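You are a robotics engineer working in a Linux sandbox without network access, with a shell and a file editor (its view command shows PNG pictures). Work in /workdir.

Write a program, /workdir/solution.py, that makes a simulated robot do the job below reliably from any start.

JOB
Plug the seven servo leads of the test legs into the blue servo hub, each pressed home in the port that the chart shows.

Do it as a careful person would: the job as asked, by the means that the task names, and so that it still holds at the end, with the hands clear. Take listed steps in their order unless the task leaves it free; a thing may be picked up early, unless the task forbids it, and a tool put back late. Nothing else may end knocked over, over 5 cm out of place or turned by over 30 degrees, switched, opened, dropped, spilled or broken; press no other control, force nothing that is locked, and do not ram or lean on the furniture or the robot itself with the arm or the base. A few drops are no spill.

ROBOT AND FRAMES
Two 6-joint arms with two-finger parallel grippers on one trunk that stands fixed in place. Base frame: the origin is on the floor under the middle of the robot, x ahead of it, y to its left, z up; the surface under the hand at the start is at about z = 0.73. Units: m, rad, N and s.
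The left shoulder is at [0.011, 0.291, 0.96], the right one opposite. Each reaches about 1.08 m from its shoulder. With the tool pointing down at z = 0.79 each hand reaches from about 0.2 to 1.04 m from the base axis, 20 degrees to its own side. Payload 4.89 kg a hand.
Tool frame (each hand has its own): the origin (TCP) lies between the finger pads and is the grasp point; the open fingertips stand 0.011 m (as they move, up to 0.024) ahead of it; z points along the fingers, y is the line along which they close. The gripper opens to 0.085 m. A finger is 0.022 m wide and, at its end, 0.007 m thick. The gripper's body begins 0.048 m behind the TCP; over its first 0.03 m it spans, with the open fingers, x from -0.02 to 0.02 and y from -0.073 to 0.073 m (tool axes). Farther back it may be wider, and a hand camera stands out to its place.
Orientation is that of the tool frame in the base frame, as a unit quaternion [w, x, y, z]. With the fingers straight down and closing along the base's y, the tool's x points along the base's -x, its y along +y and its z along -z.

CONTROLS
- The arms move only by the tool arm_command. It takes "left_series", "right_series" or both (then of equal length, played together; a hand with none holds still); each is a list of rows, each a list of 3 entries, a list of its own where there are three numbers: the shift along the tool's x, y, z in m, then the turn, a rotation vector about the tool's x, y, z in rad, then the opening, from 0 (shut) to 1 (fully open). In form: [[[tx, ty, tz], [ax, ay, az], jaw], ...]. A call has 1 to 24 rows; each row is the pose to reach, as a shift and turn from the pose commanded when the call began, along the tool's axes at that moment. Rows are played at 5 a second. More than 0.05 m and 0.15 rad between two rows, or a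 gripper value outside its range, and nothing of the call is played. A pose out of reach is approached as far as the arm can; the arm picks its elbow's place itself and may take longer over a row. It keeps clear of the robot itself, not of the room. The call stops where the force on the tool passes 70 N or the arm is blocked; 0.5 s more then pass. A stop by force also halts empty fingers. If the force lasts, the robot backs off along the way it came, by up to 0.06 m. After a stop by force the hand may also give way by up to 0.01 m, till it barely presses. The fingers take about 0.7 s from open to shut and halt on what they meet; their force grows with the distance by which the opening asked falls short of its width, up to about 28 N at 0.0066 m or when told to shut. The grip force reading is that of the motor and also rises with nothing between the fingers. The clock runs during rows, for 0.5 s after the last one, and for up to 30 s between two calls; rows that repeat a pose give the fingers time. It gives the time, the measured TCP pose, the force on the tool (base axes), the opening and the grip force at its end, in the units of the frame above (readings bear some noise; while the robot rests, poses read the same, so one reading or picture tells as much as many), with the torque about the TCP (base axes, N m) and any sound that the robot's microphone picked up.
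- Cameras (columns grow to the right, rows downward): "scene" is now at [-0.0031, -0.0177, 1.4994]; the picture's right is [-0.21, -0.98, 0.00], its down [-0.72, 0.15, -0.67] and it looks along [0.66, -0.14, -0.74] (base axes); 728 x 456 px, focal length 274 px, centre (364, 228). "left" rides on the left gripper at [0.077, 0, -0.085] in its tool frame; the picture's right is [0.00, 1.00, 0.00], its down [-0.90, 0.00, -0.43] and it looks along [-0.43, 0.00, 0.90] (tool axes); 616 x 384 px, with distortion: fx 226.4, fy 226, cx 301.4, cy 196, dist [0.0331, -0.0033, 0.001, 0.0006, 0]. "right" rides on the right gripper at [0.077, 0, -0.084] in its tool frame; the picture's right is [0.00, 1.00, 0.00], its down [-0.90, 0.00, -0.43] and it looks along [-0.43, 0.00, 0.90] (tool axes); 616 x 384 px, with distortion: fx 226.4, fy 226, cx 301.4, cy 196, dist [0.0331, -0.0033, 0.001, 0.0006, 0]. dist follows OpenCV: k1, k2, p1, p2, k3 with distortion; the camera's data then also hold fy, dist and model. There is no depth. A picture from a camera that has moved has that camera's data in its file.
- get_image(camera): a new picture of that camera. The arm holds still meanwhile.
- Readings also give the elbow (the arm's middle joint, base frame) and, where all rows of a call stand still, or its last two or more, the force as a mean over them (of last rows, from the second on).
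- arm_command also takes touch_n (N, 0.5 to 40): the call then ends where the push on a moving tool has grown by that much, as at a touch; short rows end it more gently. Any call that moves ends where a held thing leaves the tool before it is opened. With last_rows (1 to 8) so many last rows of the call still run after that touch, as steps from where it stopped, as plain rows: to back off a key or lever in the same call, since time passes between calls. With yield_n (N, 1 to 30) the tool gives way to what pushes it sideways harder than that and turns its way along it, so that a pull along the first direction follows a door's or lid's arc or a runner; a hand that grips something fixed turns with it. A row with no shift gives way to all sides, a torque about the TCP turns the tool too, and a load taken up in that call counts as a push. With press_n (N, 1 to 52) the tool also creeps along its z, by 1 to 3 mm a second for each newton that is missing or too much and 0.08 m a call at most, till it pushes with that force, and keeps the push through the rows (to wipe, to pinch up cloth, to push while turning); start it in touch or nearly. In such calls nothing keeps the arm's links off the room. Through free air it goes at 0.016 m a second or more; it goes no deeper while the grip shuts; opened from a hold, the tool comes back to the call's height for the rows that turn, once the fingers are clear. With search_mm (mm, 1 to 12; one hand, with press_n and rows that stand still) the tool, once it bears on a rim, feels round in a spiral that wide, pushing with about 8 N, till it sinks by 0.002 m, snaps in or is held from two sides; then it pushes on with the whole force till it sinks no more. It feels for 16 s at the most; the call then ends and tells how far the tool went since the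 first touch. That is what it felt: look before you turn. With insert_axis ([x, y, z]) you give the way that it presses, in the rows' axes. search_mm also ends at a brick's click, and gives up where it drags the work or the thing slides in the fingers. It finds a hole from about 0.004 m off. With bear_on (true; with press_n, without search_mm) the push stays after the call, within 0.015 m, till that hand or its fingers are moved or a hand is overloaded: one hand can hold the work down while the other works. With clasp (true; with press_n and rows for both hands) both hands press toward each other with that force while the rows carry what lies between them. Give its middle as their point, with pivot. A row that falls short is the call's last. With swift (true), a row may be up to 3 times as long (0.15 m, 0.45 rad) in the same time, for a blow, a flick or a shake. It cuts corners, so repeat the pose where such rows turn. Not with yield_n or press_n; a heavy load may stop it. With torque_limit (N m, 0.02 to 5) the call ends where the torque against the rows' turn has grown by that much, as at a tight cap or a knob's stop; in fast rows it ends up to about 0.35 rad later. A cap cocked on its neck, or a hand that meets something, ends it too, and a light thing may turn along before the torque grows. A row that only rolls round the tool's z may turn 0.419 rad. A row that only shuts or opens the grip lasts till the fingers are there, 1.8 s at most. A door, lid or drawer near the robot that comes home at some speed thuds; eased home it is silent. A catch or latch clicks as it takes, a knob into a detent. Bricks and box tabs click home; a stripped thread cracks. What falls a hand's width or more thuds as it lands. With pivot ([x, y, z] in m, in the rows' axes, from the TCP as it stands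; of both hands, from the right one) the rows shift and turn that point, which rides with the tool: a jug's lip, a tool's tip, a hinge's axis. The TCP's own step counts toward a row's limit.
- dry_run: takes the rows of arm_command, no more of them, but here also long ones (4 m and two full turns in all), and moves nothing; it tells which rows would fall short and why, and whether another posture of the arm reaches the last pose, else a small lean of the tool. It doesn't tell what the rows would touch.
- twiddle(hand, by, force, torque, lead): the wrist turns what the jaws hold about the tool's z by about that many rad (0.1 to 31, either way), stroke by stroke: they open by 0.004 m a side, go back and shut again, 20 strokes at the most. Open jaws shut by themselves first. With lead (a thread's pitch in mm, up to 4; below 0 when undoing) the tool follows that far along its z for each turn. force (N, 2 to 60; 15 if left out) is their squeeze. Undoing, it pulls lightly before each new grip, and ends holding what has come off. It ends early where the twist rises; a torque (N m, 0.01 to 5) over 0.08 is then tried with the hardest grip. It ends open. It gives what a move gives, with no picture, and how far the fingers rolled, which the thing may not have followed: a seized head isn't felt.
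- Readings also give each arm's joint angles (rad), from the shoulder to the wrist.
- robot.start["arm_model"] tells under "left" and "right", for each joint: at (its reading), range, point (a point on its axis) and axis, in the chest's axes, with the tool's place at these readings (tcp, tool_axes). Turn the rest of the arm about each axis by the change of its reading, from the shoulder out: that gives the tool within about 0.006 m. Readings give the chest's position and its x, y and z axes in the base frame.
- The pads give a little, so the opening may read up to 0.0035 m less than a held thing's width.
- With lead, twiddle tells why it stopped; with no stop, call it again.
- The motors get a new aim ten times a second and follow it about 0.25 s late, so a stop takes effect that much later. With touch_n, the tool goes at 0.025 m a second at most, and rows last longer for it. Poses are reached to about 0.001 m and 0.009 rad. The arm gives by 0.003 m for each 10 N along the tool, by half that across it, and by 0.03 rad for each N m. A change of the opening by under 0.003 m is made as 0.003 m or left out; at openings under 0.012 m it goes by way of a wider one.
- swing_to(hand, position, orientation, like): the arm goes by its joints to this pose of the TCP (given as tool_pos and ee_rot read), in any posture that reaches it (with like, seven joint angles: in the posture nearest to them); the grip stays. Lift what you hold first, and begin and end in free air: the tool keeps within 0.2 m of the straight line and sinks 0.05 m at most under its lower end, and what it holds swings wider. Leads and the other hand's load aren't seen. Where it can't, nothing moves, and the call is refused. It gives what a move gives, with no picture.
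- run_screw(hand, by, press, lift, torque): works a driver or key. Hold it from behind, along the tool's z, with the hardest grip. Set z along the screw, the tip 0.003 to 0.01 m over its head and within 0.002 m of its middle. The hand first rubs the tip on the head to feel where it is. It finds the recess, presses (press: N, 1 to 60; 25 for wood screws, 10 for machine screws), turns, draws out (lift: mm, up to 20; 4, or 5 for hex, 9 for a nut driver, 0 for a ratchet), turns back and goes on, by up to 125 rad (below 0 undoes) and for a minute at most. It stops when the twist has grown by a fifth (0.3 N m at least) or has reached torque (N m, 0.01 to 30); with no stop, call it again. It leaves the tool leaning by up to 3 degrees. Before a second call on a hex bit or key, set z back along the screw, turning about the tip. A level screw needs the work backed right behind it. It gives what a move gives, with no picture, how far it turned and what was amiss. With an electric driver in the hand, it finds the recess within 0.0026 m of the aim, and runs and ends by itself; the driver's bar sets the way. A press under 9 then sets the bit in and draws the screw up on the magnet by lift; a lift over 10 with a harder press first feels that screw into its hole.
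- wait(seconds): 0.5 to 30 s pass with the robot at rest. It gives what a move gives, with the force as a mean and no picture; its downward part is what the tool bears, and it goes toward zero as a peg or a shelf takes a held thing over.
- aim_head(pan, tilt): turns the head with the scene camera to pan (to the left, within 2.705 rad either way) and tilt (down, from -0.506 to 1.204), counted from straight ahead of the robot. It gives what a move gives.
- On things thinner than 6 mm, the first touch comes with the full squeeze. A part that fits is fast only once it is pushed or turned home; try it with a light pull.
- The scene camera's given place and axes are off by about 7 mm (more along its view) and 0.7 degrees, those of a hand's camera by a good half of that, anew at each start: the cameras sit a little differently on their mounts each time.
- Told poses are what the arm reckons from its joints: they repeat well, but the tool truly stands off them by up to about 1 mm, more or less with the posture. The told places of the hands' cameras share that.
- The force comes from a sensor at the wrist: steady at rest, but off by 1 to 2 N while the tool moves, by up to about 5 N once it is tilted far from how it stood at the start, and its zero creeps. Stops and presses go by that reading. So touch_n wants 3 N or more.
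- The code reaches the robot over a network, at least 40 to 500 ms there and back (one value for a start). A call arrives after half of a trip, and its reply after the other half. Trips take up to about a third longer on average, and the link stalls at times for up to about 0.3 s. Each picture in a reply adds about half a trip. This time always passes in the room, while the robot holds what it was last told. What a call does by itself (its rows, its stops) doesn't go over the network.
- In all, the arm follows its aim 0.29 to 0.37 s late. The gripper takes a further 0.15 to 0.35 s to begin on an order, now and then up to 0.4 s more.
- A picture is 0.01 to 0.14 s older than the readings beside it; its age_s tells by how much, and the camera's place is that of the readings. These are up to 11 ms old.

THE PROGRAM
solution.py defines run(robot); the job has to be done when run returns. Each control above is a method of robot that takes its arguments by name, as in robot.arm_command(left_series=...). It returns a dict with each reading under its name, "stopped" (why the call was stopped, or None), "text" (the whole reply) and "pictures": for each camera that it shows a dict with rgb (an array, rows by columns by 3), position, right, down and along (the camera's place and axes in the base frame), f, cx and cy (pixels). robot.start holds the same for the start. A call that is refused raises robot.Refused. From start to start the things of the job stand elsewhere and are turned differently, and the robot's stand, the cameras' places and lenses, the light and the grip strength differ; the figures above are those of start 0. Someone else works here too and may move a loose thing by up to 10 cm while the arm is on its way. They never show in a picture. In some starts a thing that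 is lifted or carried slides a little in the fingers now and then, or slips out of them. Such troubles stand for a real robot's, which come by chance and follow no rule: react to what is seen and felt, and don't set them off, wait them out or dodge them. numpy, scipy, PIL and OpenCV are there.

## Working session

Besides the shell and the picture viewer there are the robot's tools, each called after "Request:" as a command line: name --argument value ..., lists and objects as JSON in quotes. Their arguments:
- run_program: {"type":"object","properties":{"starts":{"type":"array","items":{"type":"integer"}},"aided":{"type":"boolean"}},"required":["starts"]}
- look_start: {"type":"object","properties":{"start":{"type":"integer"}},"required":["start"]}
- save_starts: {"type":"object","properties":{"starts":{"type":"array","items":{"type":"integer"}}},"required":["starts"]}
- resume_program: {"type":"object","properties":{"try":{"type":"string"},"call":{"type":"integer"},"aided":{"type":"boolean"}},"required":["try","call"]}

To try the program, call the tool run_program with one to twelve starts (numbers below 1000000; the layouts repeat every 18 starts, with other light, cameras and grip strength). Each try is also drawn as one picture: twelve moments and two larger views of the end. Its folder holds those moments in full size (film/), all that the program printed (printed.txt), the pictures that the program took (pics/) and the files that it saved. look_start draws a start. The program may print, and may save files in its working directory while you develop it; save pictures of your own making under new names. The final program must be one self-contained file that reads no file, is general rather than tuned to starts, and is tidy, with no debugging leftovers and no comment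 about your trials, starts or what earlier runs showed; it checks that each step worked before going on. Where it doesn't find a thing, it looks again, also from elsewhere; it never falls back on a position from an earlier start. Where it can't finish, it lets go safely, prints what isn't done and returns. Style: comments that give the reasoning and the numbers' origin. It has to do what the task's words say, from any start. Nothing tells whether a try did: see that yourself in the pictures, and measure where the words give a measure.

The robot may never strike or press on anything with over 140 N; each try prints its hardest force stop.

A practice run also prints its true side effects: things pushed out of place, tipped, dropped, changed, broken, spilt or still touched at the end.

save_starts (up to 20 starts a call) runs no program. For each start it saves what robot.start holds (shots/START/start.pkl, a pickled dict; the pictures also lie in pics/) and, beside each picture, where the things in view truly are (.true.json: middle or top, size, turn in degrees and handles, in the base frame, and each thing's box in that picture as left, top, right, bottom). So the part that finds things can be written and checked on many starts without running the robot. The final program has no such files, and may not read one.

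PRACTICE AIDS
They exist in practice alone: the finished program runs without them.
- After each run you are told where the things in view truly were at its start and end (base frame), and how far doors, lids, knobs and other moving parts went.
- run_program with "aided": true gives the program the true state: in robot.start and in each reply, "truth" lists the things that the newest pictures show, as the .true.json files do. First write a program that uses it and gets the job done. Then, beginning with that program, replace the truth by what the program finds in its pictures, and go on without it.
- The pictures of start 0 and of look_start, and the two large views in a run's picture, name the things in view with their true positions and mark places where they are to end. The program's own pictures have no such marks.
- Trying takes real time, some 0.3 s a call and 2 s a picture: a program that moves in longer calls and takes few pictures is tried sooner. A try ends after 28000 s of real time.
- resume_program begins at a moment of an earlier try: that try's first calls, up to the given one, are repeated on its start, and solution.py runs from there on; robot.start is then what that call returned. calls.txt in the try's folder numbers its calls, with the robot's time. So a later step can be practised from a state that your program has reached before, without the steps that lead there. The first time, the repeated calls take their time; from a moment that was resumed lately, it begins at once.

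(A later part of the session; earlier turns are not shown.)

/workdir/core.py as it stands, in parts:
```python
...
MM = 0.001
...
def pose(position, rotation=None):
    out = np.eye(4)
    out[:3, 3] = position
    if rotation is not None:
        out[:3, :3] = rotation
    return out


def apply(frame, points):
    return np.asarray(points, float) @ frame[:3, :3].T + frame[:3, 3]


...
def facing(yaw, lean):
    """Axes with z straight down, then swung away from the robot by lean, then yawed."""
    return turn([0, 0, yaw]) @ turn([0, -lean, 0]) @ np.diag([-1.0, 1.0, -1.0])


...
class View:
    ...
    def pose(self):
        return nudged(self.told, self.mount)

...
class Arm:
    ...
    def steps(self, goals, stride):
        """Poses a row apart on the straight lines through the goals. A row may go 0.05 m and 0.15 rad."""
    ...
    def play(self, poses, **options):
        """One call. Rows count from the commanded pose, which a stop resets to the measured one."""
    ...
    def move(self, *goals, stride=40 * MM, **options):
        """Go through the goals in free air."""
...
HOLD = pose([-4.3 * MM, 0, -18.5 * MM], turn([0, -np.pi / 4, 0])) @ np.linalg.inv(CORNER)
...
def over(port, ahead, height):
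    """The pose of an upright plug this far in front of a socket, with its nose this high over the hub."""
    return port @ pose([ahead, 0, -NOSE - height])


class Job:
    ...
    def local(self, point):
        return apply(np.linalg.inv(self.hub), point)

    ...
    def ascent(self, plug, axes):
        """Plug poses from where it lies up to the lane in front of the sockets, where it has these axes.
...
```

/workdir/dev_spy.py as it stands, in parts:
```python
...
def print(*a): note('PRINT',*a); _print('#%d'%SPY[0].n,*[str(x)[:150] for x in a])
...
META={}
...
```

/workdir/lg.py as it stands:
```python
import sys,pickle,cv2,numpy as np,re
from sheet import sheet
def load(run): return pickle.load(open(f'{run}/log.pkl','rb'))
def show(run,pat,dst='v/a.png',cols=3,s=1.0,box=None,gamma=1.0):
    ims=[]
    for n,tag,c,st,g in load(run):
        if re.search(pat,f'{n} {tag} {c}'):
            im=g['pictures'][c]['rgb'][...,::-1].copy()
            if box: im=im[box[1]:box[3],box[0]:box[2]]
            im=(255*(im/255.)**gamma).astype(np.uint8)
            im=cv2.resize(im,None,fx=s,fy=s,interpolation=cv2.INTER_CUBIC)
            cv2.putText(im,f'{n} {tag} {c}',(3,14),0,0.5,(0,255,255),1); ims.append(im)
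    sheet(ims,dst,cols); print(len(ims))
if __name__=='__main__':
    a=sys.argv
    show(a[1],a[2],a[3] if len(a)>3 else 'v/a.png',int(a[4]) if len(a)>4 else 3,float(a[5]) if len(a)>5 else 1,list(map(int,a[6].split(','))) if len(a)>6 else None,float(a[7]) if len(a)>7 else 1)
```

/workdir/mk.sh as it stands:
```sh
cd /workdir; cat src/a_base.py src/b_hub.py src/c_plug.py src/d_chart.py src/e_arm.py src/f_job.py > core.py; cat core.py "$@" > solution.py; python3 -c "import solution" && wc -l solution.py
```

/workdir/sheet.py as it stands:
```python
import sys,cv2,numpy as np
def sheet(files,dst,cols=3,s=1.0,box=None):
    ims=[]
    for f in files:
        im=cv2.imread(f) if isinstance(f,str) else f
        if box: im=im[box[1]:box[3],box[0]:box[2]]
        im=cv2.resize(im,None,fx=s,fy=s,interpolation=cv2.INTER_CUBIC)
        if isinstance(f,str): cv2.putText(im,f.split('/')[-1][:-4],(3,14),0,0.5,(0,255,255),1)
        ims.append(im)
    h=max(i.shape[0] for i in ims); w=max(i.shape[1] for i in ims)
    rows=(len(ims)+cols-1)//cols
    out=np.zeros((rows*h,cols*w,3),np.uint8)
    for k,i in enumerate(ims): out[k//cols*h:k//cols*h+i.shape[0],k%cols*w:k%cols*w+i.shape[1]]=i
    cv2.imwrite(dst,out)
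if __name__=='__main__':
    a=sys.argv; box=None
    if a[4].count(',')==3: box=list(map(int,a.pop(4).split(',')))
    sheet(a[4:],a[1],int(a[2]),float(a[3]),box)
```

Request:
run_program --starts '[0,1,2,3,4,5,6,7,10,12,13,16]' --aided true

```text
start 0: the program ran to its end; ended at 456 s after 285 calls; force stops 0; side effects: none; picture: runs/020_start0/film.png
truly, at the start (base frame, m): red lead middle [0.703, 0.027, 0.759]; red plug middle [0.556, 0.147, 0.735], turned 91.0 degrees; yellow lead middle [0.688, -0.002, 0.747]; yellow plug middle [0.555, 0.065, 0.735], turned 90.0 degrees; blue lead middle [0.674, -0.04, 0.735]; blue plug middle [0.545, -0.005, 0.735], turned 92.0 degrees; white lead middle [0.722, -0.17, 0.779]; white plug middle [0.682, -0.124, 0.735], turned 8.0 degrees; green lead middle [0.711, -0.272, 0.735]; green plug middle [0.607, -0.322, 0.735], turned 95.0 degrees; orange lead middle [0.717, -0.303, 0.747]; orange plug middle [0.606, -0.386, 0.735], turned 93.0 degrees; purple lead middle [0.722, -0.328, 0.759]; purple plug middle [0.585, -0.445, 0.735], turned 87.0 degrees; mini servo middle [0.634, -0.61, 0.749], turned -78.0 degrees; mini servo middle [0.576, -0.61, 0.749], turned -99.0 degrees
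truly, at the end (base frame, m): red lead middle [0.707, -0.053, 0.785]; red plug middle [0.606, -0.094, 0.771], turned 91.0 degrees; yellow lead middle [0.655, -0.116, 0.779]; yellow plug middle [0.607, -0.206, 0.771], turned 90.0 degrees; blue lead middle [0.685, -0.058, 0.768]; blue plug middle [0.606, -0.066, 0.771], turned 90.0 degrees; white lead middle [0.68, -0.178, 0.813]; white plug middle [0.606, -0.177, 0.771], turned 90.0 degrees; green lead middle [0.667, -0.186, 0.78]; green plug middle [0.606, -0.123, 0.771], turned 90.0 degrees; orange lead middle [0.695, -0.249, 0.773]; orange plug middle [0.606, -0.234, 0.771], turned 91.0 degrees; purple lead middle [0.688, -0.226, 0.786]; purple plug middle [0.606, -0.15, 0.77], turned 90.0 degrees; mini servo middle [0.576, -0.61, 0.749], turned -99.0 degrees; mini servo middle [0.634, -0.61, 0.749], turned -78.0 degrees
#200 yellow miss
#234 red miss
#268 blue miss
#283 rises p -0.1 b 0.6 y 0.1 r 0.2 w -0.8 o -0.3 g 0.7
#284 All seven leads are plugged in.

start 1: the program ran to its end; ended at 469 s after 266 calls; force stops 0; side effects: none; picture: runs/020_start1/film.png
truly, at the start (base frame, m): red lead middle [0.661, 0.186, 0.761]; red plug middle [0.531, 0.322, 0.735], turned 96.0 degrees; yellow lead middle [0.661, 0.155, 0.747]; yellow plug middle [0.549, 0.244, 0.735], turned 86.0 degrees; blue lead middle [0.619, 0.116, 0.735]; blue plug middle [0.491, 0.186, 0.735], turned 96.0 degrees; white lead middle [0.668, -0.035, 0.781]; white plug middle [0.635, 0.003, 0.735], turned -6.0 degrees; green lead middle [0.624, -0.111, 0.735]; green plug middle [0.495, -0.153, 0.735], turned 88.0 degrees; orange lead middle [0.633, -0.147, 0.747]; orange plug middle [0.497, -0.214, 0.735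], turned 85.0 degrees; purple lead middle [0.66, -0.174, 0.759]; purple plug middle [0.511, -0.288, 0.735], turned 97.0 degrees; port chart middle [0.79, 0.302, 0.815], turned -90.0 degrees; mini servo middle [0.584, -0.46, 0.749], turned -78.0 degrees
truly, at the end (base frame, m): red lead middle [0.645, 0.09, 0.792]; red plug middle [0.556, 0.056, 0.771], turned 90.0 degrees; yellow lead middle [0.605, 0.034, 0.778]; yellow plug middle [0.556, -0.056, 0.77], turned 90.0 degrees; blue lead middle [0.636, 0.082, 0.775]; blue plug middle [0.556, 0.084, 0.77], turned 90.0 degrees; white lead middle [0.632, -0.027, 0.813]; white plug middle [0.556, -0.027, 0.771], turned 90.0 degrees; green lead middle [0.621, -0.036, 0.78]; green plug middle [0.556, 0.027, 0.771], turned 89.0 degrees; orange lead middle [0.639, -0.107, 0.773]; orange plug middle [0.556, -0.085, 0.771], turned 91.0 degrees; purple lead middle [0.632, -0.078, 0.785]; purple plug middle [0.556, 0.0, 0.771], turned 90.0 degrees; mini servo middle [0.526, -0.46, 0.749], turned -99.0 degrees; mini servo middle [0.584, -0.46, 0.749], turned -78.0 degrees
#264 rises o 0.7 p 0.2 y -0.2 g 0.8 w -0.3 b 0.4 r 0.1
#265 All seven leads are plugged in.

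start 2: the program ran to its end; ended at 604 s after 325 calls; force stops 2, the hardest at 92 N; side effects: none; picture: runs/020_start2/film.png
truly, at the start (base frame, m): red lead middle [0.662, 0.026, 0.759]; red plug middle [0.516, 0.137, 0.735], turned 96.0 degrees; yellow lead middle [0.663, 0.003, 0.747]; yellow plug middle [0.55, 0.08, 0.735], turned 89.0 degrees; blue lead middle [0.643, -0.026, 0.735]; blue plug middle [0.53, 0.03, 0.735], turned 98.0 degrees; white lead middle [0.675, -0.151, 0.779]; white plug middle [0.644, -0.088, 0.735], turned 8.0 degrees; green lead middle [0.609, -0.262, 0.737]; green plug middle [0.479, -0.34, 0.735], turned 86.0 degrees; orange lead middle [0.667, -0.293, 0.747]; orange plug middle [0.548, -0.352, 0.735], turned 98.0 degrees; purple lead middle [0.665, -0.334, 0.76]; purple plug middle [0.532, -0.463, 0.735], turned 85.0 degrees; port chart middle [0.841, 0.177, 0.815], turned -69.0 degrees; mini servo middle [0.642, -0.61, 0.749], turned -82.0 degrees
truly, at the end (base frame, m): red lead middle [0.659, -0.057, 0.786]; red plug middle [0.556, -0.095, 0.771], turned 92.0 degrees; yellow lead middle [0.603, -0.116, 0.781]; yellow plug middle [0.556, -0.206, 0.77], turned 91.0 degrees; blue lead middle [0.635, -0.061, 0.77]; blue plug middle [0.556, -0.066, 0.771], turned 90.0 degrees; white lead middle [0.629, -0.126, 0.831]; white plug middle [0.556, -0.177, 0.771], turned 89.0 degrees; green lead middle [0.626, -0.167, 0.784]; green plug middle [0.557, -0.122, 0.771], turned 90.0 degrees; orange lead middle [0.641, -0.256, 0.77]; orange plug middle [0.556, -0.235, 0.771], turned 90.0 degrees; purple lead middle [0.638, -0.226, 0.784]; purple plug middle [0.556, -0.15, 0.77], turned 90.0 degrees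; mini servo middle [0.526, -0.61, 0.749], turned -99.0 degrees; mini servo middle [0.584, -0.61, 0.749], turned -78.0 degrees
#72 white plug: stopped in row 19 (right hand): the force on the tool passed its limit at 92 N (the readings are from after the stop); the commanded pose 
#76 right hand: stopped in row 11 (right hand): the force on the tool passed its limit at 71 N (the readings are from after the stop); the commanded pose 
#78 white locate heard thud
#97 white laid out from c [ 0.4909 -0.1677  0.7386] yaw 121 tilt 74 up 0.96 to c [ 0.634  -0.0884  0.7368] yaw -7 tilt 90 right
#233 yellow miss
#239 yellow miss
#273 red miss
#280 red miss
#323 rises r 0.6 p -0.1 o 0.7 b 0.5 w 0.1 y 0.0 g 1.5
#324 All seven leads are plugged in.

start 3: the program ran to its end; ended at 486 s after 266 calls; force stops 0; side effects: none; picture: runs/020_start3/film.png
truly, at the start (base frame, m): red lead middle [0.656, 0.077, 0.759]; red plug middle [0.51, 0.203, 0.735], turned 84.0 degrees; yellow lead middle [0.626, 0.055, 0.748]; yellow plug middle [0.499, 0.155, 0.735], turned 95.0 degrees; blue lead middle [0.633, 0.019, 0.735]; blue plug middle [0.511, 0.075, 0.735], turned 85.0 degrees; white lead middle [0.677, -0.104, 0.779]; white plug middle [0.649, -0.043, 0.735], turned 6.0 degrees; green lead middle [0.629, -0.216, 0.735]; green plug middle [0.503, -0.265, 0.735], turned 90.0 degrees; orange lead middle [0.656, -0.248, 0.747]; orange plug middle [0.533, -0.313, 0.735], turned 89.0 degrees; purple lead middle [0.686, -0.276, 0.759]; purple plug middle [0.565, -0.385, 0.735], turned 83.0 degrees; port chart middle [0.787, 0.271, 0.815], turned -87.0 degrees; mini servo middle [0.526, -0.56, 0.749], turned -99.0 degrees
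truly, at the end (base frame, m): red lead middle [0.661, -0.005, 0.785]; red plug middle [0.556, -0.044, 0.771], turned 90.0 degrees; yellow lead middle [0.613, -0.076, 0.777]; yellow plug middle [0.556, -0.156, 0.771], turned 90.0 degrees; blue lead middle [0.635, -0.009, 0.769]; blue plug middle [0.556, -0.016, 0.77], turned 90.0 degrees; white lead middle [0.629, -0.126, 0.817]; white plug middle [0.556, -0.127, 0.771], turned 90.0 degrees; green lead middle [0.62, -0.137, 0.781]; green plug middle [0.556, -0.073, 0.771], turned 90.0 degrees; orange lead middle [0.639, -0.205, 0.772]; orange plug middle [0.556, -0.184, 0.771], turned 90.0 degrees; purple lead middle [0.633, -0.177, 0.784]; purple plug middle [0.556, -0.1, 0.77], turned 90.0 degrees; mini servo middle [0.526, -0.56, 0.749], turned -99.0 degrees; mini servo middle [0.584, -0.56, 0.749], turned -78.0 degrees
#264 rises b -0.0 p -0.2 r 0.6 w -0.4 o -0.6 y -0.3 g 0.7
#265 All seven leads are plugged in.

start 4: the program ran to its end; ended at 444 s after 267 calls; force stops 0; side effects: none; picture: runs/020_start4/film.png
truly, at the start (base frame, m): red lead middle [0.736, 0.07, 0.758]; red plug middle [0.605, 0.167, 0.735], turned 90.0 degrees; yellow lead middle [0.693, 0.051, 0.747]; yellow plug middle [0.564, 0.129, 0.735], turned 90.0 degrees; blue lead middle [0.66, 0.01, 0.736]; blue plug middle [0.528, 0.086, 0.735], turned 83.0 degrees; white lead middle [0.711, -0.1, 0.779]; white plug middle [0.671, -0.036, 0.735], turned 4.0 degrees; green lead middle [0.7, -0.223, 0.735]; green plug middle [0.589, -0.274, 0.735], turned 91.0 degrees; orange lead middle [0.722, -0.254, 0.747]; orange plug middle [0.615, -0.339, 0.735], turned 96.0 degrees; purple lead middle [0.703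, -0.281, 0.76]; purple plug middle [0.564, -0.409, 0.735], turned 84.0 degrees; port chart middle [0.837, 0.202, 0.815], turned -86.0 degrees; mini servo middle [0.576, -0.56, 0.749], turned -99.0 degrees
truly, at the end (base frame, m): red lead middle [0.708, -0.002, 0.782]; red plug middle [0.606, -0.044, 0.771], turned 91.0 degrees; yellow lead middle [0.653, -0.065, 0.782]; yellow plug middle [0.606, -0.156, 0.77], turned 90.0 degrees; blue lead middle [0.681, -0.011, 0.763]; blue plug middle [0.606, -0.016, 0.77], turned 90.0 degrees; white lead middle [0.682, -0.126, 0.812]; white plug middle [0.606, -0.127, 0.771], turned 90.0 degrees; green lead middle [0.668, -0.137, 0.78]; green plug middle [0.606, -0.073, 0.771], turned 90.0 degrees; orange lead middle [0.691, -0.205, 0.774]; orange plug middle [0.606, -0.184, 0.77], turned 90.0 degrees; purple lead middle [0.686, -0.176, 0.787]; purple plug middle [0.606, -0.1, 0.77], turned 90.0 degrees; mini servo middle [0.576, -0.56, 0.749], turned -99.0 degrees; mini servo middle [0.634, -0.56, 0.749], turned -78.0 degrees
#265 rises r 0.5 b 0.3 y -0.5 o -0.5 g 0.7 w -0.4 p -0.3
#266 All seven leads are plugged in.

start 5: the program ran to its end; ended at 489 s after 267 calls; force stops 0; side effects: none; picture: runs/020_start5/film.png
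truly, at the start (base frame, m): red lead middle [0.711, 0.178, 0.759]; red plug middle [0.567, 0.301, 0.735], turned 87.0 degrees; yellow lead middle [0.716, 0.154, 0.747]; yellow plug middle [0.611, 0.239, 0.735], turned 91.0 degrees; blue lead middle [0.665, 0.121, 0.738]; blue plug middle [0.542, 0.211, 0.735], turned 89.0 degrees; white lead middle [0.707, -0.001, 0.779]; white plug middle [0.66, 0.062, 0.735], turned 7.0 degrees; green lead middle [0.659, -0.115, 0.738]; green plug middle [0.531, -0.198, 0.736], turned 94.0 degrees; orange lead middle [0.671, -0.152, 0.748]; orange plug middle [0.54, -0.256, 0.735], turned 93.0 degrees; purple lead middle [0.696, -0.179, 0.759]; purple plug middle [0.552, -0.314, 0.735], turned 98.0 degrees; port chart middle [0.866, 0.334, 0.815], turned -77.0 degrees; mini servo middle [0.576, -0.46, 0.749], turned -99.0 degrees
truly, at the end (base frame, m): red lead middle [0.714, 0.095, 0.783]; red plug middle [0.606, 0.055, 0.771], turned 91.0 degrees; yellow lead middle [0.656, 0.033, 0.776]; yellow plug middle [0.606, -0.056, 0.77], turned 90.0 degrees; blue lead middle [0.683, 0.086, 0.772]; blue plug middle [0.606, 0.084, 0.77], turned 90.0 degrees; white lead middle [0.682, -0.023, 0.813]; white plug middle [0.606, -0.026, 0.771], turned 90.0 degrees; green lead middle [0.675, -0.018, 0.791]; green plug middle [0.606, 0.027, 0.771], turned 89.0 degrees; orange lead middle [0.686, -0.101, 0.779]; orange plug middle [0.606, -0.085, 0.771], turned 91.0 degrees; purple lead middle [0.699, -0.074, 0.786]; purple plug middle [0.606, 0.0, 0.771], turned 89.0 degrees; mini servo middle [0.576, -0.46, 0.749], turned -99.0 degrees; mini servo middle [0.57, -0.535, 0.749], turned -84.0 degrees
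#265 rises w -0.6 p -0.1 y -0.6 r 0.6 o -0.0 g 0.6 b 0.3
#266 All seven leads are plugged in.

start 6: the program ran to its end; ended at 487 s after 286 calls; force stops 0; side effects: none; picture: runs/020_start6/film.png
truly, at the start (base frame, m): red lead middle [0.705, 0.22, 0.759]; red plug middle [0.549, 0.316, 0.735], turned 93.0 degrees; yellow lead middle [0.701, 0.201, 0.747]; yellow plug middle [0.578, 0.268, 0.735], turned 96.0 degrees; blue lead middle [0.67, 0.157, 0.735]; blue plug middle [0.539, 0.19, 0.735], turned 95.0 degrees; white lead middle [0.717, 0.036, 0.779]; white plug middle [0.686, 0.091, 0.735], turned -3.0 degrees; green lead middle [0.674, -0.065, 0.735]; green plug middle [0.547, -0.119, 0.735], turned 85.0 degrees; orange lead middle [0.702, -0.098, 0.747]; orange plug middle [0.577, -0.162, 0.735], turned 92.0 degrees; purple lead middle [0.713, -0.119, 0.759]; purple plug middle [0.562, -0.206, 0.735], turned 86.0 degrees; mini servo middle [0.576, -0.41, 0.749], turned -99.0 degrees; port chart middle [0.906, 0.267, 0.815], turned -87.0 degrees
truly, at the end (base frame, m): red lead middle [0.713, 0.147, 0.783]; red plug middle [0.606, 0.105, 0.771], turned 90.0 degrees; yellow lead middle [0.656, 0.084, 0.777]; yellow plug middle [0.606, -0.006, 0.77], turned 91.0 degrees; blue lead middle [0.684, 0.141, 0.766]; blue plug middle [0.606, 0.134, 0.77], turned 90.0 degrees; white lead middle [0.682, 0.019, 0.814]; white plug middle [0.607, 0.022, 0.771], turned 90.0 degrees; green lead middle [0.672, 0.016, 0.78]; green plug middle [0.606, 0.077, 0.771], turned 90.0 degrees; orange lead middle [0.694, -0.055, 0.77]; orange plug middle [0.606, -0.034, 0.771], turned 90.0 degrees; purple lead middle [0.681, -0.028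, 0.784]; purple plug middle [0.606, 0.05, 0.77], turned 90.0 degrees; mini servo middle [0.576, -0.41, 0.749], turned -99.0 degrees; mini servo middle [0.57, -0.485, 0.749], turned -84.0 degrees
#83 white miss
#175 orange miss
#181 orange miss
#284 rises p -0.4 y -0.7 o -0.4 g 0.9 b 0.6 w 0.0 r 0.4
#285 All seven leads are plugged in.

start 7: the program ran to its end; ended at 503 s after 275 calls; force stops 0; side effects: none; picture: runs/020_start7/film.png
truly, at the start (base frame, m): red lead middle [0.716, 0.077, 0.759]; red plug middle [0.576, 0.195, 0.735], turned 92.0 degrees; yellow lead middle [0.672, 0.055, 0.75]; yellow plug middle [0.543, 0.155, 0.735], turned 94.0 degrees; blue lead middle [0.704, 0.03, 0.735]; blue plug middle [0.605, 0.114, 0.735], turned 84.0 degrees; white lead middle [0.714, -0.096, 0.779]; white plug middle [0.684, -0.03, 0.735], turned -1.0 degrees; green lead middle [0.675, -0.216, 0.735]; green plug middle [0.549, -0.276, 0.735], turned 90.0 degrees; orange lead middle [0.712, -0.248, 0.747]; orange plug middle [0.593, -0.308, 0.735], turned 85.0 degrees; purple lead middle [0.705, -0.286, 0.761]; purple plug middle [0.573, -0.42, 0.735], turned 82.0 degrees; port chart middle [0.919, 0.087, 0.815], turned -84.0 degrees; mini servo middle [0.576, -0.56, 0.749], turned -99.0 degrees
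truly, at the end (base frame, m): red lead middle [0.713, -0.006, 0.786]; red plug middle [0.606, -0.044, 0.77], turned 90.0 degrees; yellow lead middle [0.665, -0.077, 0.779]; yellow plug middle [0.606, -0.156, 0.77], turned 90.0 degrees; blue lead middle [0.685, -0.014, 0.771]; blue plug middle [0.606, -0.016, 0.77], turned 90.0 degrees; white lead middle [0.681, -0.128, 0.813]; white plug middle [0.606, -0.127, 0.771], turned 90.0 degrees; green lead middle [0.672, -0.135, 0.778]; green plug middle [0.607, -0.072, 0.771], turned 90.0 degrees; orange lead middle [0.689, -0.207, 0.772]; orange plug middle [0.606, -0.185, 0.771], turned 91.0 degrees; purple lead middle [0.684, -0.174, 0.787]; purple plug middle [0.606, -0.1, 0.77], turned 90.0 degrees; mini servo middle [0.576, -0.56, 0.749], turned -99.0 degrees; mini servo middle [0.634, -0.56, 0.749], turned -78.0 degrees
#112 green miss
#273 rises y -0.2 o 0.3 b 0.0 w -0.6 r -0.2 p -0.3 g 0.7
#274 All seven leads are plugged in.

start 10: the program ran to its end; ended at 531 s after 271 calls; force stops 0; side effects: none; picture: runs/020_start10/film.png
truly, at the start (base frame, m): red lead middle [0.727, 0.081, 0.759]; red plug middle [0.601, 0.211, 0.735], turned 90.0 degrees; yellow lead middle [0.718, 0.052, 0.747]; yellow plug middle [0.606, 0.136, 0.735], turned 82.0 degrees; blue lead middle [0.668, 0.01, 0.735]; blue plug middle [0.532, 0.062, 0.735], turned 84.0 degrees; white lead middle [0.722, -0.094, 0.779]; white plug middle [0.695, -0.026, 0.735], turned 5.0 degrees; green lead middle [0.676, -0.21, 0.735]; green plug middle [0.548, -0.242, 0.735], turned 84.0 degrees; orange lead middle [0.681, -0.248, 0.747]; orange plug middle [0.544, -0.329, 0.735], turned 95.0 degrees; purple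 lead middle [0.724, -0.272, 0.759]; purple plug middle [0.586, -0.372, 0.735], turned 89.0 degrees; mini servo middle [0.692, -0.56, 0.749], turned -82.0 degrees; mini servo middle [0.634, -0.56, 0.749], turned -78.0 degrees
truly, at the end (base frame, m): red lead middle [0.706, -0.003, 0.786]; red plug middle [0.606, -0.044, 0.771], turned 91.0 degrees; yellow lead middle [0.655, -0.065, 0.777]; yellow plug middle [0.606, -0.156, 0.77], turned 90.0 degrees; blue lead middle [0.687, -0.01, 0.768]; blue plug middle [0.606, -0.016, 0.77], turned 90.0 degrees; white lead middle [0.682, -0.127, 0.812]; white plug middle [0.606, -0.127, 0.771], turned 89.0 degrees; green lead middle [0.669, -0.136, 0.78]; green plug middle [0.606, -0.072, 0.771], turned 90.0 degrees; orange lead middle [0.69, -0.206, 0.774]; orange plug middle [0.607, -0.184, 0.771], turned 90.0 degrees; purple lead middle [0.683, -0.178, 0.784]; purple plug middle [0.606, -0.1, 0.77], turned 90.0 degrees; mini servo middle [0.576, -0.56, 0.749], turned -99.0 degrees; mini servo middle [0.634, -0.56, 0.749], turned -78.0 degrees
#168 orange miss
#269 rises y -0.2 g 0.5 p -0.2 w -0.2 b 0.3 o 0.4 r 0.2
#270 All seven leads are plugged in.

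start 12: the program ran to its end; ended at 486 s after 292 calls; force stops 0; side effects: none; picture: runs/020_start12/film.png
truly, at the start (base frame, m): red lead middle [0.733, 0.18, 0.759]; red plug middle [0.615, 0.315, 0.735], turned 85.0 degrees; yellow lead middle [0.721, 0.153, 0.747]; yellow plug middle [0.611, 0.226, 0.735], turned 97.0 degrees; blue lead middle [0.665, 0.107, 0.735]; blue plug middle [0.531, 0.152, 0.735], turned 95.0 degrees; white lead middle [0.724, -0.021, 0.779]; white plug middle [0.685, 0.024, 0.735], turned 8.0 degrees; green lead middle [0.698, -0.119, 0.735]; green plug middle [0.587, -0.154, 0.735], turned 83.0 degrees; orange lead middle [0.718, -0.159, 0.747]; orange plug middle [0.613, -0.254, 0.735], turned 85.0 degrees; purple lead middle [0.699, -0.172, 0.76]; purple plug middle [0.544, -0.278, 0.735], turned 95.0 degrees; port chart middle [0.903, 0.289, 0.815], turned -84.0 degrees; mini servo middle [0.634, -0.46, 0.749], turned -78.0 degrees
truly, at the end (base frame, m): red lead middle [0.708, 0.095, 0.786]; red plug middle [0.606, 0.056, 0.771], turned 91.0 degrees; yellow lead middle [0.656, 0.033, 0.777]; yellow plug middle [0.606, -0.056, 0.77], turned 90.0 degrees; blue lead middle [0.685, 0.088, 0.769]; blue plug middle [0.606, 0.084, 0.77], turned 90.0 degrees; white lead middle [0.682, -0.032, 0.81]; white plug middle [0.607, -0.027, 0.771], turned 90.0 degrees; green lead middle [0.667, -0.038, 0.777]; green plug middle [0.606, 0.027, 0.771], turned 88.0 degrees; orange lead middle [0.707, -0.102, 0.779]; orange plug middle [0.606, -0.085, 0.771], turned 91.0 degrees; purple lead middle [0.685, -0.079, 0.785]; purple plug middle [0.606, 0.0, 0.77], turned 90.0 degrees; mini servo middle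 [0.576, -0.46, 0.749], turned -99.0 degrees; mini servo middle [0.57, -0.535, 0.749], turned -84.0 degrees
#74 white plug: the fingers cannot get down beside it
#89 white laid out from c [ 0.68   -0.0009  0.7363] yaw 15 tilt 90 up 1.00 to c [0.6788 0.0227 0.7363] yaw 0 tilt 90 up  right
#290 rises w 0.0 p -0.1 b 0.7 o -0.1 r 0.3 g 1.1 y -0.3
#291 All seven leads are plugged in.

start 13: the program ran to its end; ended at 433 s after 271 calls; force stops 0; side effects: none; picture: runs/020_start13/film.png
truly, at the start (base frame, m): red lead middle [0.752, 0.084, 0.76]; red plug middle [0.622, 0.228, 0.735], turned 93.0 degrees; yellow lead middle [0.732, 0.047, 0.748]; yellow plug middle [0.59, 0.117, 0.735], turned 90.0 degrees; blue lead middle [0.747, 0.02, 0.735]; blue plug middle [0.644, 0.077, 0.735], turned 87.0 degrees; white lead middle [0.767, -0.099, 0.779]; white plug middle [0.74, -0.034, 0.735], turned -2.0 degrees; green lead middle [0.729, -0.221, 0.735]; green plug middle [0.607, -0.285, 0.735], turned 84.0 degrees; orange lead middle [0.733, -0.253, 0.748]; orange plug middle [0.604, -0.351, 0.735], turned 97.0 degrees; purple lead middle [0.787, -0.277, 0.759]; purple plug middle [0.668, -0.389, 0.735], turned 82.0 degrees; mini servo middle [0.626, -0.56, 0.749], turned -99.0 degrees; mini servo middle [0.684, -0.56, 0.749], turned -78.0 degrees
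truly, at the end (base frame, m): red lead middle [0.753, -0.024, 0.793]; red plug middle [0.656, -0.044, 0.771], turned 91.0 degrees; yellow lead middle [0.702, -0.064, 0.784]; yellow plug middle [0.656, -0.156, 0.77], turned 90.0 degrees; blue lead middle [0.734, -0.02, 0.779]; blue plug middle [0.656, -0.016, 0.77], turned 90.0 degrees; white lead middle [0.731, -0.125, 0.816]; white plug middle [0.656, -0.127, 0.771], turned 88.0 degrees; green lead middle [0.724, -0.129, 0.78]; green plug middle [0.656, -0.072, 0.771], turned 89.0 degrees; orange lead middle [0.733, -0.204, 0.776]; orange plug middle [0.656, -0.184, 0.771], turned 91.0 degrees; purple lead middle [0.74, -0.174, 0.786]; purple plug middle [0.656, -0.1, 0.77], turned 90.0 degrees; mini servo middle [0.626, -0.56, 0.749], turned -99.0 degrees; mini servo middle [0.684, -0.56, 0.749], turned -78.0 degrees
#269 rises b 0.5 y -0.5 p -0.4 g 0.2 r 0.4 o -0.6 w -0.7
#270 All seven leads are plugged in.

start 16: the program ran to its end; ended at 573 s after 334 calls; force stops 0; side effects: none; picture: runs/020_start16/film.png
truly, at the start (base frame, m): red lead middle [0.73, 0.182, 0.759]; red plug middle [0.611, 0.324, 0.735], turned 83.0 degrees; yellow lead middle [0.693, 0.147, 0.747]; yellow plug middle [0.561, 0.212, 0.735], turned 90.0 degrees; blue lead middle [0.677, 0.118, 0.735]; blue plug middle [0.552, 0.179, 0.735], turned 89.0 degrees; white lead middle [0.709, -0.003, 0.779]; white plug middle [0.673, 0.058, 0.735], turned -4.0 degrees; green lead middle [0.691, -0.123, 0.735]; green plug middle [0.575, -0.183, 0.735], turned 90.0 degrees; orange lead middle [0.707, -0.151, 0.747]; orange plug middle [0.588, -0.225, 0.735], turned 91.0 degrees; purple lead middle [0.734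, -0.177, 0.759]; purple plug middle [0.611, -0.294, 0.735], turned 90.0 degrees; mini servo middle [0.576, -0.46, 0.749], turned -99.0 degrees; mini servo middle [0.634, -0.46, 0.749], turned -78.0 degrees
truly, at the end (base frame, m): red lead middle [0.711, 0.093, 0.787]; red plug middle [0.606, 0.055, 0.771], turned 91.0 degrees; yellow lead middle [0.655, 0.034, 0.778]; yellow plug middle [0.606, -0.056, 0.771], turned 90.0 degrees; blue lead middle [0.686, 0.088, 0.771]; blue plug middle [0.606, 0.084, 0.77], turned 90.0 degrees; white lead middle [0.682, -0.024, 0.814]; white plug middle [0.606, -0.027, 0.771], turned 90.0 degrees; green lead middle [0.67, -0.035, 0.781]; green plug middle [0.606, 0.027, 0.771], turned 90.0 degrees; orange lead middle [0.689, -0.107, 0.773]; orange plug middle [0.606, -0.085, 0.771], turned 91.0 degrees; purple lead middle [0.682, -0.077, 0.784]; purple plug middle [0.606, 0.0, 0.77], turned 90.0 degrees; mini servo middle [0.576, -0.46, 0.749], turned -99.0 degrees; mini servo middle [0.57, -0.535, 0.749], turned -84.0 degrees
#119 green miss
#131 green miss
#138 green miss
#144 green miss
#151 green miss
#157 green miss
#159 green plug: it does not go in; laying it down for a new grip
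#332 rises b 0.5 w -0.2 p -0.3 y -0.1 o 0.2 r 0.7 g 1.5
#333 All seven leads are plugged in.
```

```bash
cd /workdir && sed -n 1,400p runs/020_start2/detail.txt | awk -F'[# ]' '$2>=50 && $2<=115' | grep -v bear | cut -c1-260; sed -n 55,80p runs/020_start2/calls.txt | cut -c1-250; python3 lg.py runs/020_start2 '^(5\d|6\d|7\d|8\d|9\d|10\d) white' v/a.png 3 1.0
```

```text
#55 find_lying white 0.76 c [ 0.6456 -0.0876  0.7368] yaw 7 tilt 90 up 1.00
#55 white located c [ 0.6456 -0.0876  0.7368] yaw 7 tilt 90 up 1.00 truth [0.644, -0.088, 0.735] yaw 8.0 tilt 90
#64 white laid out from c [ 0.6456 -0.0876  0.7368] yaw 7 tilt 90 up 1.00 to c [ 0.634  -0.0884  0.7368] yaw -7 tilt 90 right
#68 find_between_fingers white 0.73 c [ 0.6335 -0.0876  0.7358] yaw 7 tilt 90 up 1.00
#71 white picked c [ 0.6335 -0.0876  0.7358] yaw 7 tilt 90 up 1.00 truth [0.634, -0.087, 0.735] yaw 7.0 tilt 90 hold [0.3707 0.     0.3905] right 0.0151
#72 heard None stop stopped in row 19 (right hand): the force on the tool passed its limit at 92 N (the readings are from after the stop); t
#72 PRINT white plug: stopped in row 19 (right hand): the force on the tool passed its limit at 92 N (the readings are from after the stop); the commanded pose is now the measured one
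#74 heard None stop stopped in row 9 (right hand): the force on the tool changed by as much as was asked; the commanded pose now lies on the
#76 heard None stop stopped in row 11 (right hand): the force on the tool passed its limit at 71 N (the readings are from after the stop); t
#76 PRINT right hand: stopped in row 11 (right hand): the force on the tool passed its limit at 71 N (the readings are from after the stop); the commanded pose is now the measured one
#78 heard thud stop None
#83 find_lying white 0.40 c [ 0.4901 -0.1695  0.7368] yaw 120 tilt 90 up 1.00
#83 find_tumbled white 0.51 c [ 0.4899 -0.1679  0.7428] yaw 117 tilt 91 up -0.00
#89 find_lying white 0.55 c [ 0.4917 -0.1683  0.7358] yaw 119 tilt 90 up 1.00
#89 find_tumbled white 0.66 c [ 0.4906 -0.1675  0.7403] yaw 120 tilt 75 up 0.94
#89 white located c [ 0.4909 -0.1677  0.7386] yaw 121 tilt 74 up 0.96 truth [0.49, -0.167, 0.741] yaw 126.0 tilt 72
#97 PRINT white laid out from c [ 0.4909 -0.1677  0.7386] yaw 121 tilt 74 up 0.96 to c [ 0.634  -0.0884  0.7368] yaw -7 tilt 90 right
#101 find_between_fingers white 0.75 c [ 0.6325 -0.0898  0.7358] yaw -2 tilt 90 up 1.00
#104 white picked c [ 0.6325 -0.0898  0.7358] yaw -2 tilt 90 up 1.00 truth [0.633, -0.089, 0.735] yaw -2.0 tilt 90 hold [ 0.1707  0.     -0.1308] right 0.0151
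#108   fit regard 0.32
#108 white regard [ 0.1707  0.6234 -1.1806] c [ 0.5418 -0.1793  0.8026] yaw 76 tilt 0 up 0.00 truth [0.542, -0.179, 0.802] yaw 89.0 tilt 0
#110 touch -0.4 slide 0.8
#115 heard snap stop None
55 85.2 s get_image
56 91.7 s arm_command
57 91.9 s dry_run
58 96.3 s arm_command
59 102.0 s arm_command
60 103.7 s arm_command
61 105.6 s arm_command
62 107.1 s arm_command
63 109.2 s arm_command
64 110.7 s arm_command
65 111.0 s dry_run
66 113.0 s arm_command
67 116.1 s arm_command
68 116.3 s get_image
69 118.4 s arm_command
70 119.7 s arm_command
71 121.2 s arm_command
72 126.7 s arm_command
73 127.8 s arm_command
74 130.3 s arm_command
75 131.8 s arm_command
76 134.9 s arm_command
77 137.0 s arm_command
78 140.2 s arm_command
79 140.4 s dry_run
80 144.9 s arm_command
9
```

View /workdir/v/a.png

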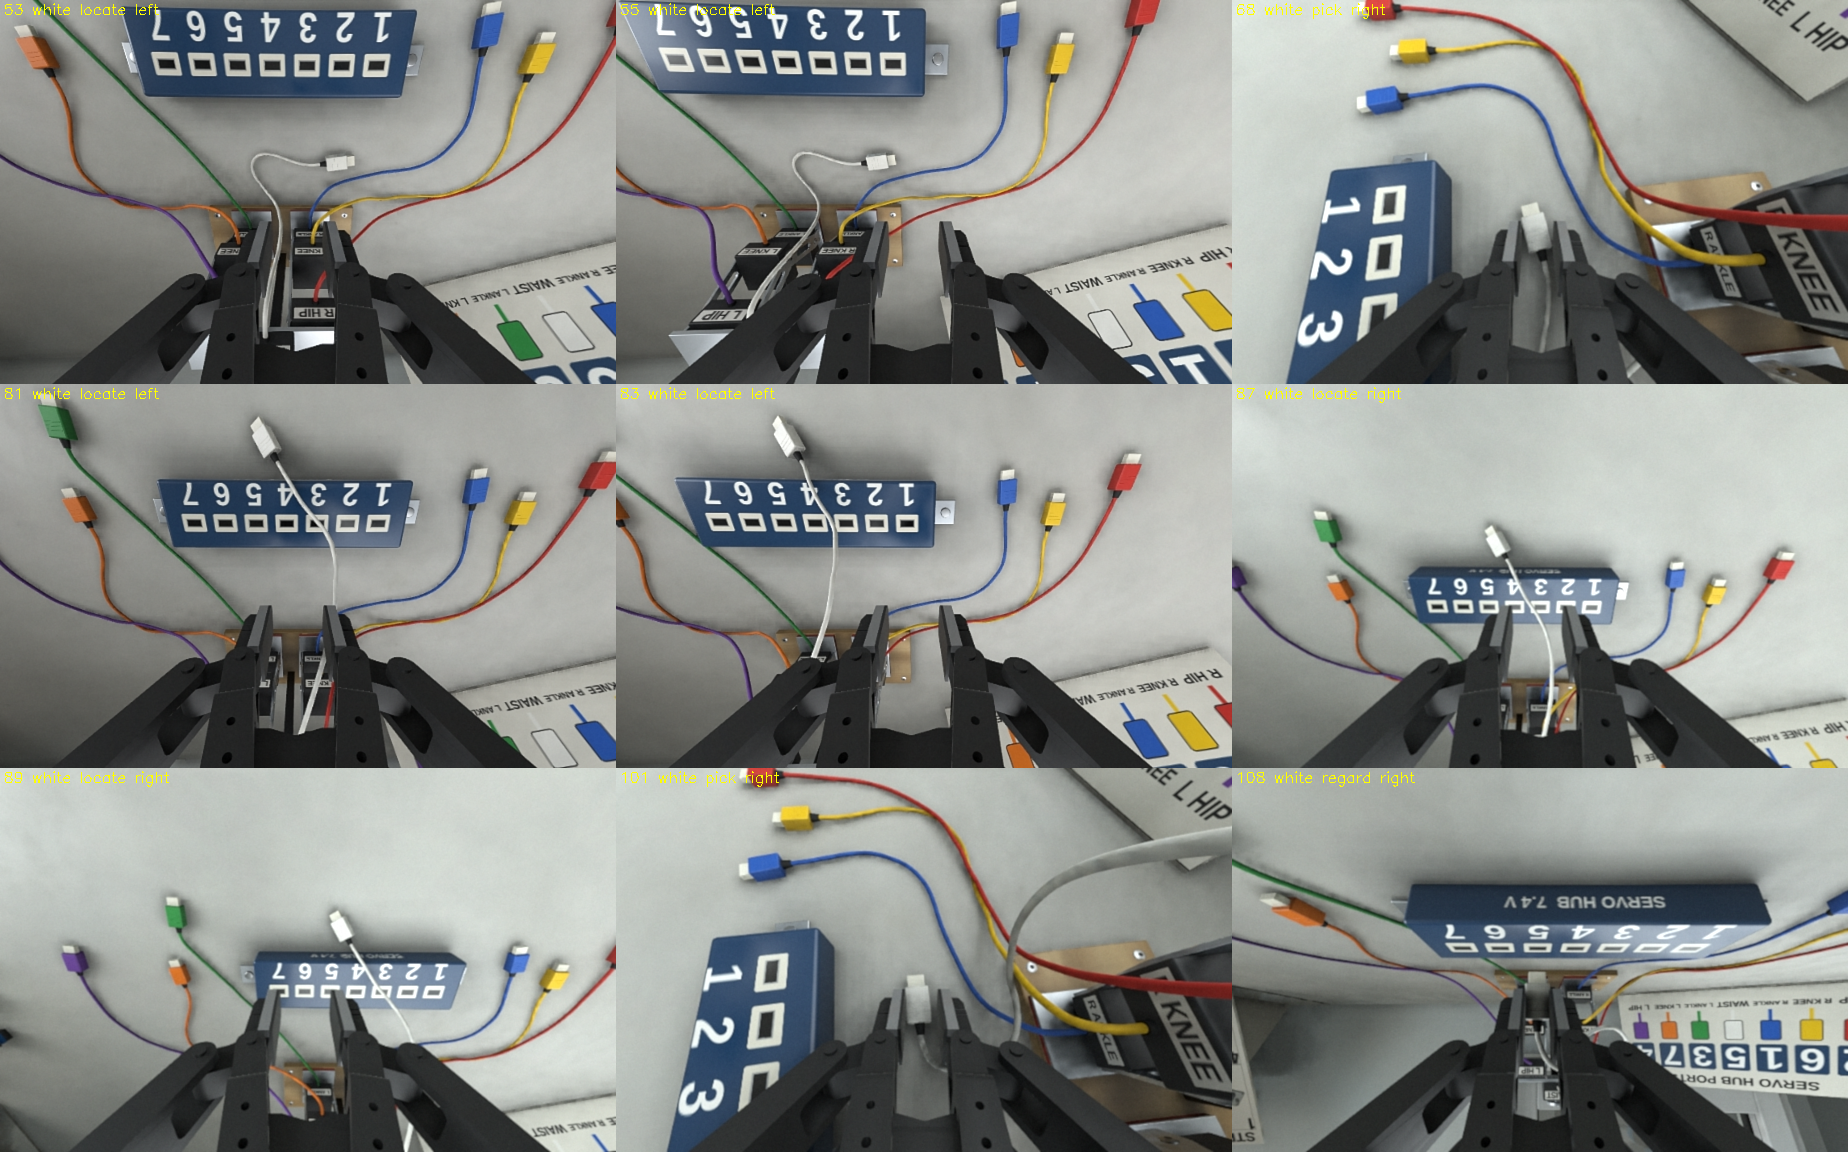

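```bash
cd /workdir && cat x1.py; cat x2.py | head -60
```

```text
np.set_printoptions(precision=2,suppress=True,linewidth=200)
def run(robot):
    arm=Arm(robot,'left'); arm.jaw=0
    arm.hub=pose([0.55625,-0.0993,0.76134],turn([0,0,0.00129]))
    port=arm.port(1); hold=shifted(HOLD,np.array([-0.54,-0.82,0.45])*MM)
    idle=arm.force; t0=np.array(arm.reading('torque'))
    goal=port@pose([0.5*MM,0,-4.5*MM])@hold
    def log(tag):
        p=arm.pose@np.linalg.inv(hold); f=arm.force-idle; t=np.array(arm.reading('torque'))-t0
        t=t+np.cross(arm.pose[:3,3]-p[:3,3],f)
        print(tag,1e3*(p[:3,3]-port[:3,3]),np.degrees(rotvec(p[:3,:3]@port[:3,:3].T)),'F',f,'T@shoulder mNm',(1e3*t).round(0),arm.reply.get('heard'),'%.4f'%arm.opening)
    log('0')
    for k in range(5):
        arm.bear(goal); log('push'); force=arm.force-idle
        give = np.clip(force[:2] / SIDE_STIFFNESS, -0.7 * MM, 0.7 * MM)
        goal = shifted(goal, [*give, -np.clip((FULL_PUSH - force[2]) / STIFFNESS, 0, 4 * MM)])
    for d in ([0,1,0],[0,0,0],[1,0,0],[-1,0,0],[0,-1,0],[0,0,0],[0,0,-2],[0,0,-4]):
        arm.bear(shifted(goal,np.array(d)*MM)); log(str(d))


np.set_printoptions(precision=2,suppress=True,linewidth=200)
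def run(robot):
    J=Job(robot); arm=J.right; arm.jaw=0
    arm.hub=J.hub=J.left.hub=pose([0.606,0.05,0.7596]); J.legs=J.hub@pose([0.198,0,-0.03])
    port=arm.port(4); hold=HOLD; plug=arm.pose@np.linalg.inv(HOLD)
    J.left.move(pose([0.5,0.36,1.0],facing(-0.6,0.3)),pose([0.62,0.29,0.93],facing(-1.45,0.9)))
    idle=arm.force
    lane = [port @ pose([0.02, 0, -0.055]), port @ pose([0, 0, -0.04])]
    P=arm.steps([e@hold for e in J.ascent(plug,port[:3,:3])+lane],25*MM)
    for k in range(0,len(P),3):
        arm.play(P[k:k+3]+P[k:k+3][-1:])
        g=robot.get_image(camera='left'); t=[t for t in g['truth'] if t['name']=='white plug']
        p=arm.pose@np.linalg.inv(hold)
        print(k,1e3*J.local(p[:3,3]),arm.force-idle,1e3*(np.array(t[0]['centre'])-centre_of(p))@p[:3,:3] if t else '')
```

```bash
cd /workdir && cp runs/020_start2/meta.pkl meta2.pkl && cat > x3.py <<'EOF'

import pickle
np.set_printoptions(precision=1,suppress=True,linewidth=200)
def run(robot):
    M=pickle.loads(META)
    J=Job(robot); arm=J.right; arm.jaw=0
    J.legs,J.furniture,J.ports,J.seen,J.rests=M['state']; J.hub=J.left.hub=M['left'][0]; J.right.hub=M['right'][0]
    port=arm.port(4); hold=HOLD; plug=arm.pose@np.linalg.inv(HOLD)
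    J.left.move(pose(apply(J.hub,[-0.1,0.4,0.24]),facing(-0.6,0.3)),pose(apply(J.hub,[0.03,0.24,0.17]),facing(-1.45,0.9)))
    idle=arm.force
    P=arm.steps([e@hold for e in J.ascent(plug,port[:3,:3])+[over(port,0.02,0.047)]],25*MM)
    print(len(P))
    for k in range(0,len(P),2):
        try: arm.play(P[k:k+2]+P[k:k+2][-1:])
        except Stopped as w: print(w); robot.get_image(camera='left'); robot.get_image(camera='right'); break
        g=robot.get_image(camera='left'); robot.get_image(camera='right')
        p=arm.pose@np.linalg.inv(hold)
        print(k,1e3*J.local(p[:3,3]),arm.force-idle)
        if np.linalg.norm(arm.force-idle)>25: break
EOF
python3 - <<'EOF'
b=open('/workdir/meta2.pkl','rb').read()
open('/workdir/x3m.py','w').write('\nMETA=%r\n'%b)
EOF
sh mk.sh x3m.py x3.py
```

```text
1428 solution.py
```

Request:
resume_program --try "020_start2" --call 71 --aided true

```text
start 2: the program ran to its end; ended at 158 s after 43 calls; force stops 0; side effects: wr waist plug is still touched; picture: runs/021_start2/film.png
truly, at the start (base frame, m): red lead middle [0.662, 0.026, 0.759]; red plug middle [0.516, 0.137, 0.735], turned 96.0 degrees; yellow lead middle [0.663, 0.003, 0.747]; yellow plug middle [0.55, 0.08, 0.735], turned 89.0 degrees; blue lead middle [0.643, -0.026, 0.735]; blue plug middle [0.53, 0.03, 0.735], turned 98.0 degrees; white lead middle [0.675, -0.151, 0.779]; white plug middle [0.644, -0.088, 0.735], turned 8.0 degrees; green lead middle [0.609, -0.262, 0.737]; green plug middle [0.479, -0.34, 0.735], turned 86.0 degrees; orange lead middle [0.667, -0.293, 0.747]; orange plug middle [0.548, -0.352, 0.735], turned 98.0 degrees; purple lead middle [0.665, -0.334, 0.76]; purple plug middle [0.532, -0.463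, 0.735], turned 85.0 degrees; port chart middle [0.841, 0.177, 0.815], turned -69.0 degrees; mini servo middle [0.642, -0.61, 0.749], turned -82.0 degrees
truly, at the end (base frame, m): red lead middle [0.659, 0.011, 0.757]; red plug middle [0.518, 0.136, 0.735], turned 88.0 degrees; yellow lead middle [0.662, 0.002, 0.747]; yellow plug middle [0.55, 0.08, 0.735], turned 89.0 degrees; blue lead middle [0.643, -0.026, 0.735]; blue plug middle [0.53, 0.03, 0.735], turned 98.0 degrees; white lead middle [0.613, -0.172, 0.856]; white plug middle [0.535, -0.18, 0.82], turned 88.0 degrees; green lead middle [0.609, -0.262, 0.737]; green plug middle [0.479, -0.34, 0.735], turned 86.0 degrees; orange lead middle [0.667, -0.293, 0.747]; orange plug middle [0.548, -0.352, 0.735], turned 98.0 degrees; purple lead middle [0.665, -0.334, 0.76]; purple plug middle [0.532, -0.463, 0.735], turned 85.0 degrees; port chart middle [0.841, 0.177, 0.815], turned -69.0 degrees; mini servo middle [0.526, -0.61, 0.749], turned -99.0 degrees
28
0 [74.5 72.7 12.5] [ 1.4  0.9 -2. ]
2 [74.6 72.8 49.3] [ 1.9  1.1 -1.9]
4 [40.3 72.6 49.9] [ 1.7  1.  -1.4]
6 [29.9 72.4 47.9] [ 2.2  0.7 -1.1]
8 [20.9 71.8 46.1] [ 2.3  0.5 -0.5]
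10 [13.6 70.6 45.2] [ 2.6  0.6 -0.5]
12 [ 6.4 70.  45.5] [3.2 0.9 0. ]
14 [-0.5 69.8 46. ] [4.  0.8 0.2]
16 [-6.3 69.4 48.2] [4.5 1.2 0.7]
18 [-11.8  69.9  51.1] [5.3 1.2 1.2]
20 [-17.4  72.   54.3] [5.6 1.3 1.1]
22 [-20.8  52.1  56.2] [5.1 1.8 1.4]
24 [-21.4  11.3  54.9] [5.4 2.3 1.3]
26 [-23.1 -29.3  53.8] [5.  1.8 1.4]
```

```bash
cd /workdir && ls runs/021_start2/pics | head -70 | tr '\n' ' '; python3 - <<'EOF'
import glob,cv2
from sheet import sheet
fs=sorted(glob.glob('/workdir/runs/021_start2/pics/*left.png'))
ims=[]
for f in fs[-14:-2]:
    im=cv2.imread(f); cv2.putText(im,f[-14:],(3,14),0,0.5,(0,255,255),1); ims.append(im)
sheet(ims,'/workdir/v/a.png',3)
EOF
```

```text
092_left.json 092_left.png 093_right.json 093_right.png 095_left.json 095_left.png 096_right.json 096_right.png 098_left.json 098_left.png 099_right.json 099_right.png 102_left.json 102_left.png 103_right.json 103_right.png 105_left.json 105_left.png 106_right.json 106_right.png 108_left.json 108_left.png 109_right.json 109_right.png 112_left.json 112_left.png 113_right.json 113_right.png 115_left.json 115_left.png 116_right.json 116_right.png 118_left.json 118_left.png 119_right.json 119_right.png 122_left.json 122_left.png 123_right.json 123_right.png 125_left.json 125_left.png 126_right.json 126_right.png 128_left.json 128_left.png 129_right.json 129_right.png 131_left.json 131_left.png 132_right.json 132_right.png 135_left.json 135_left.png 136_right.json 136_right.png 
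```

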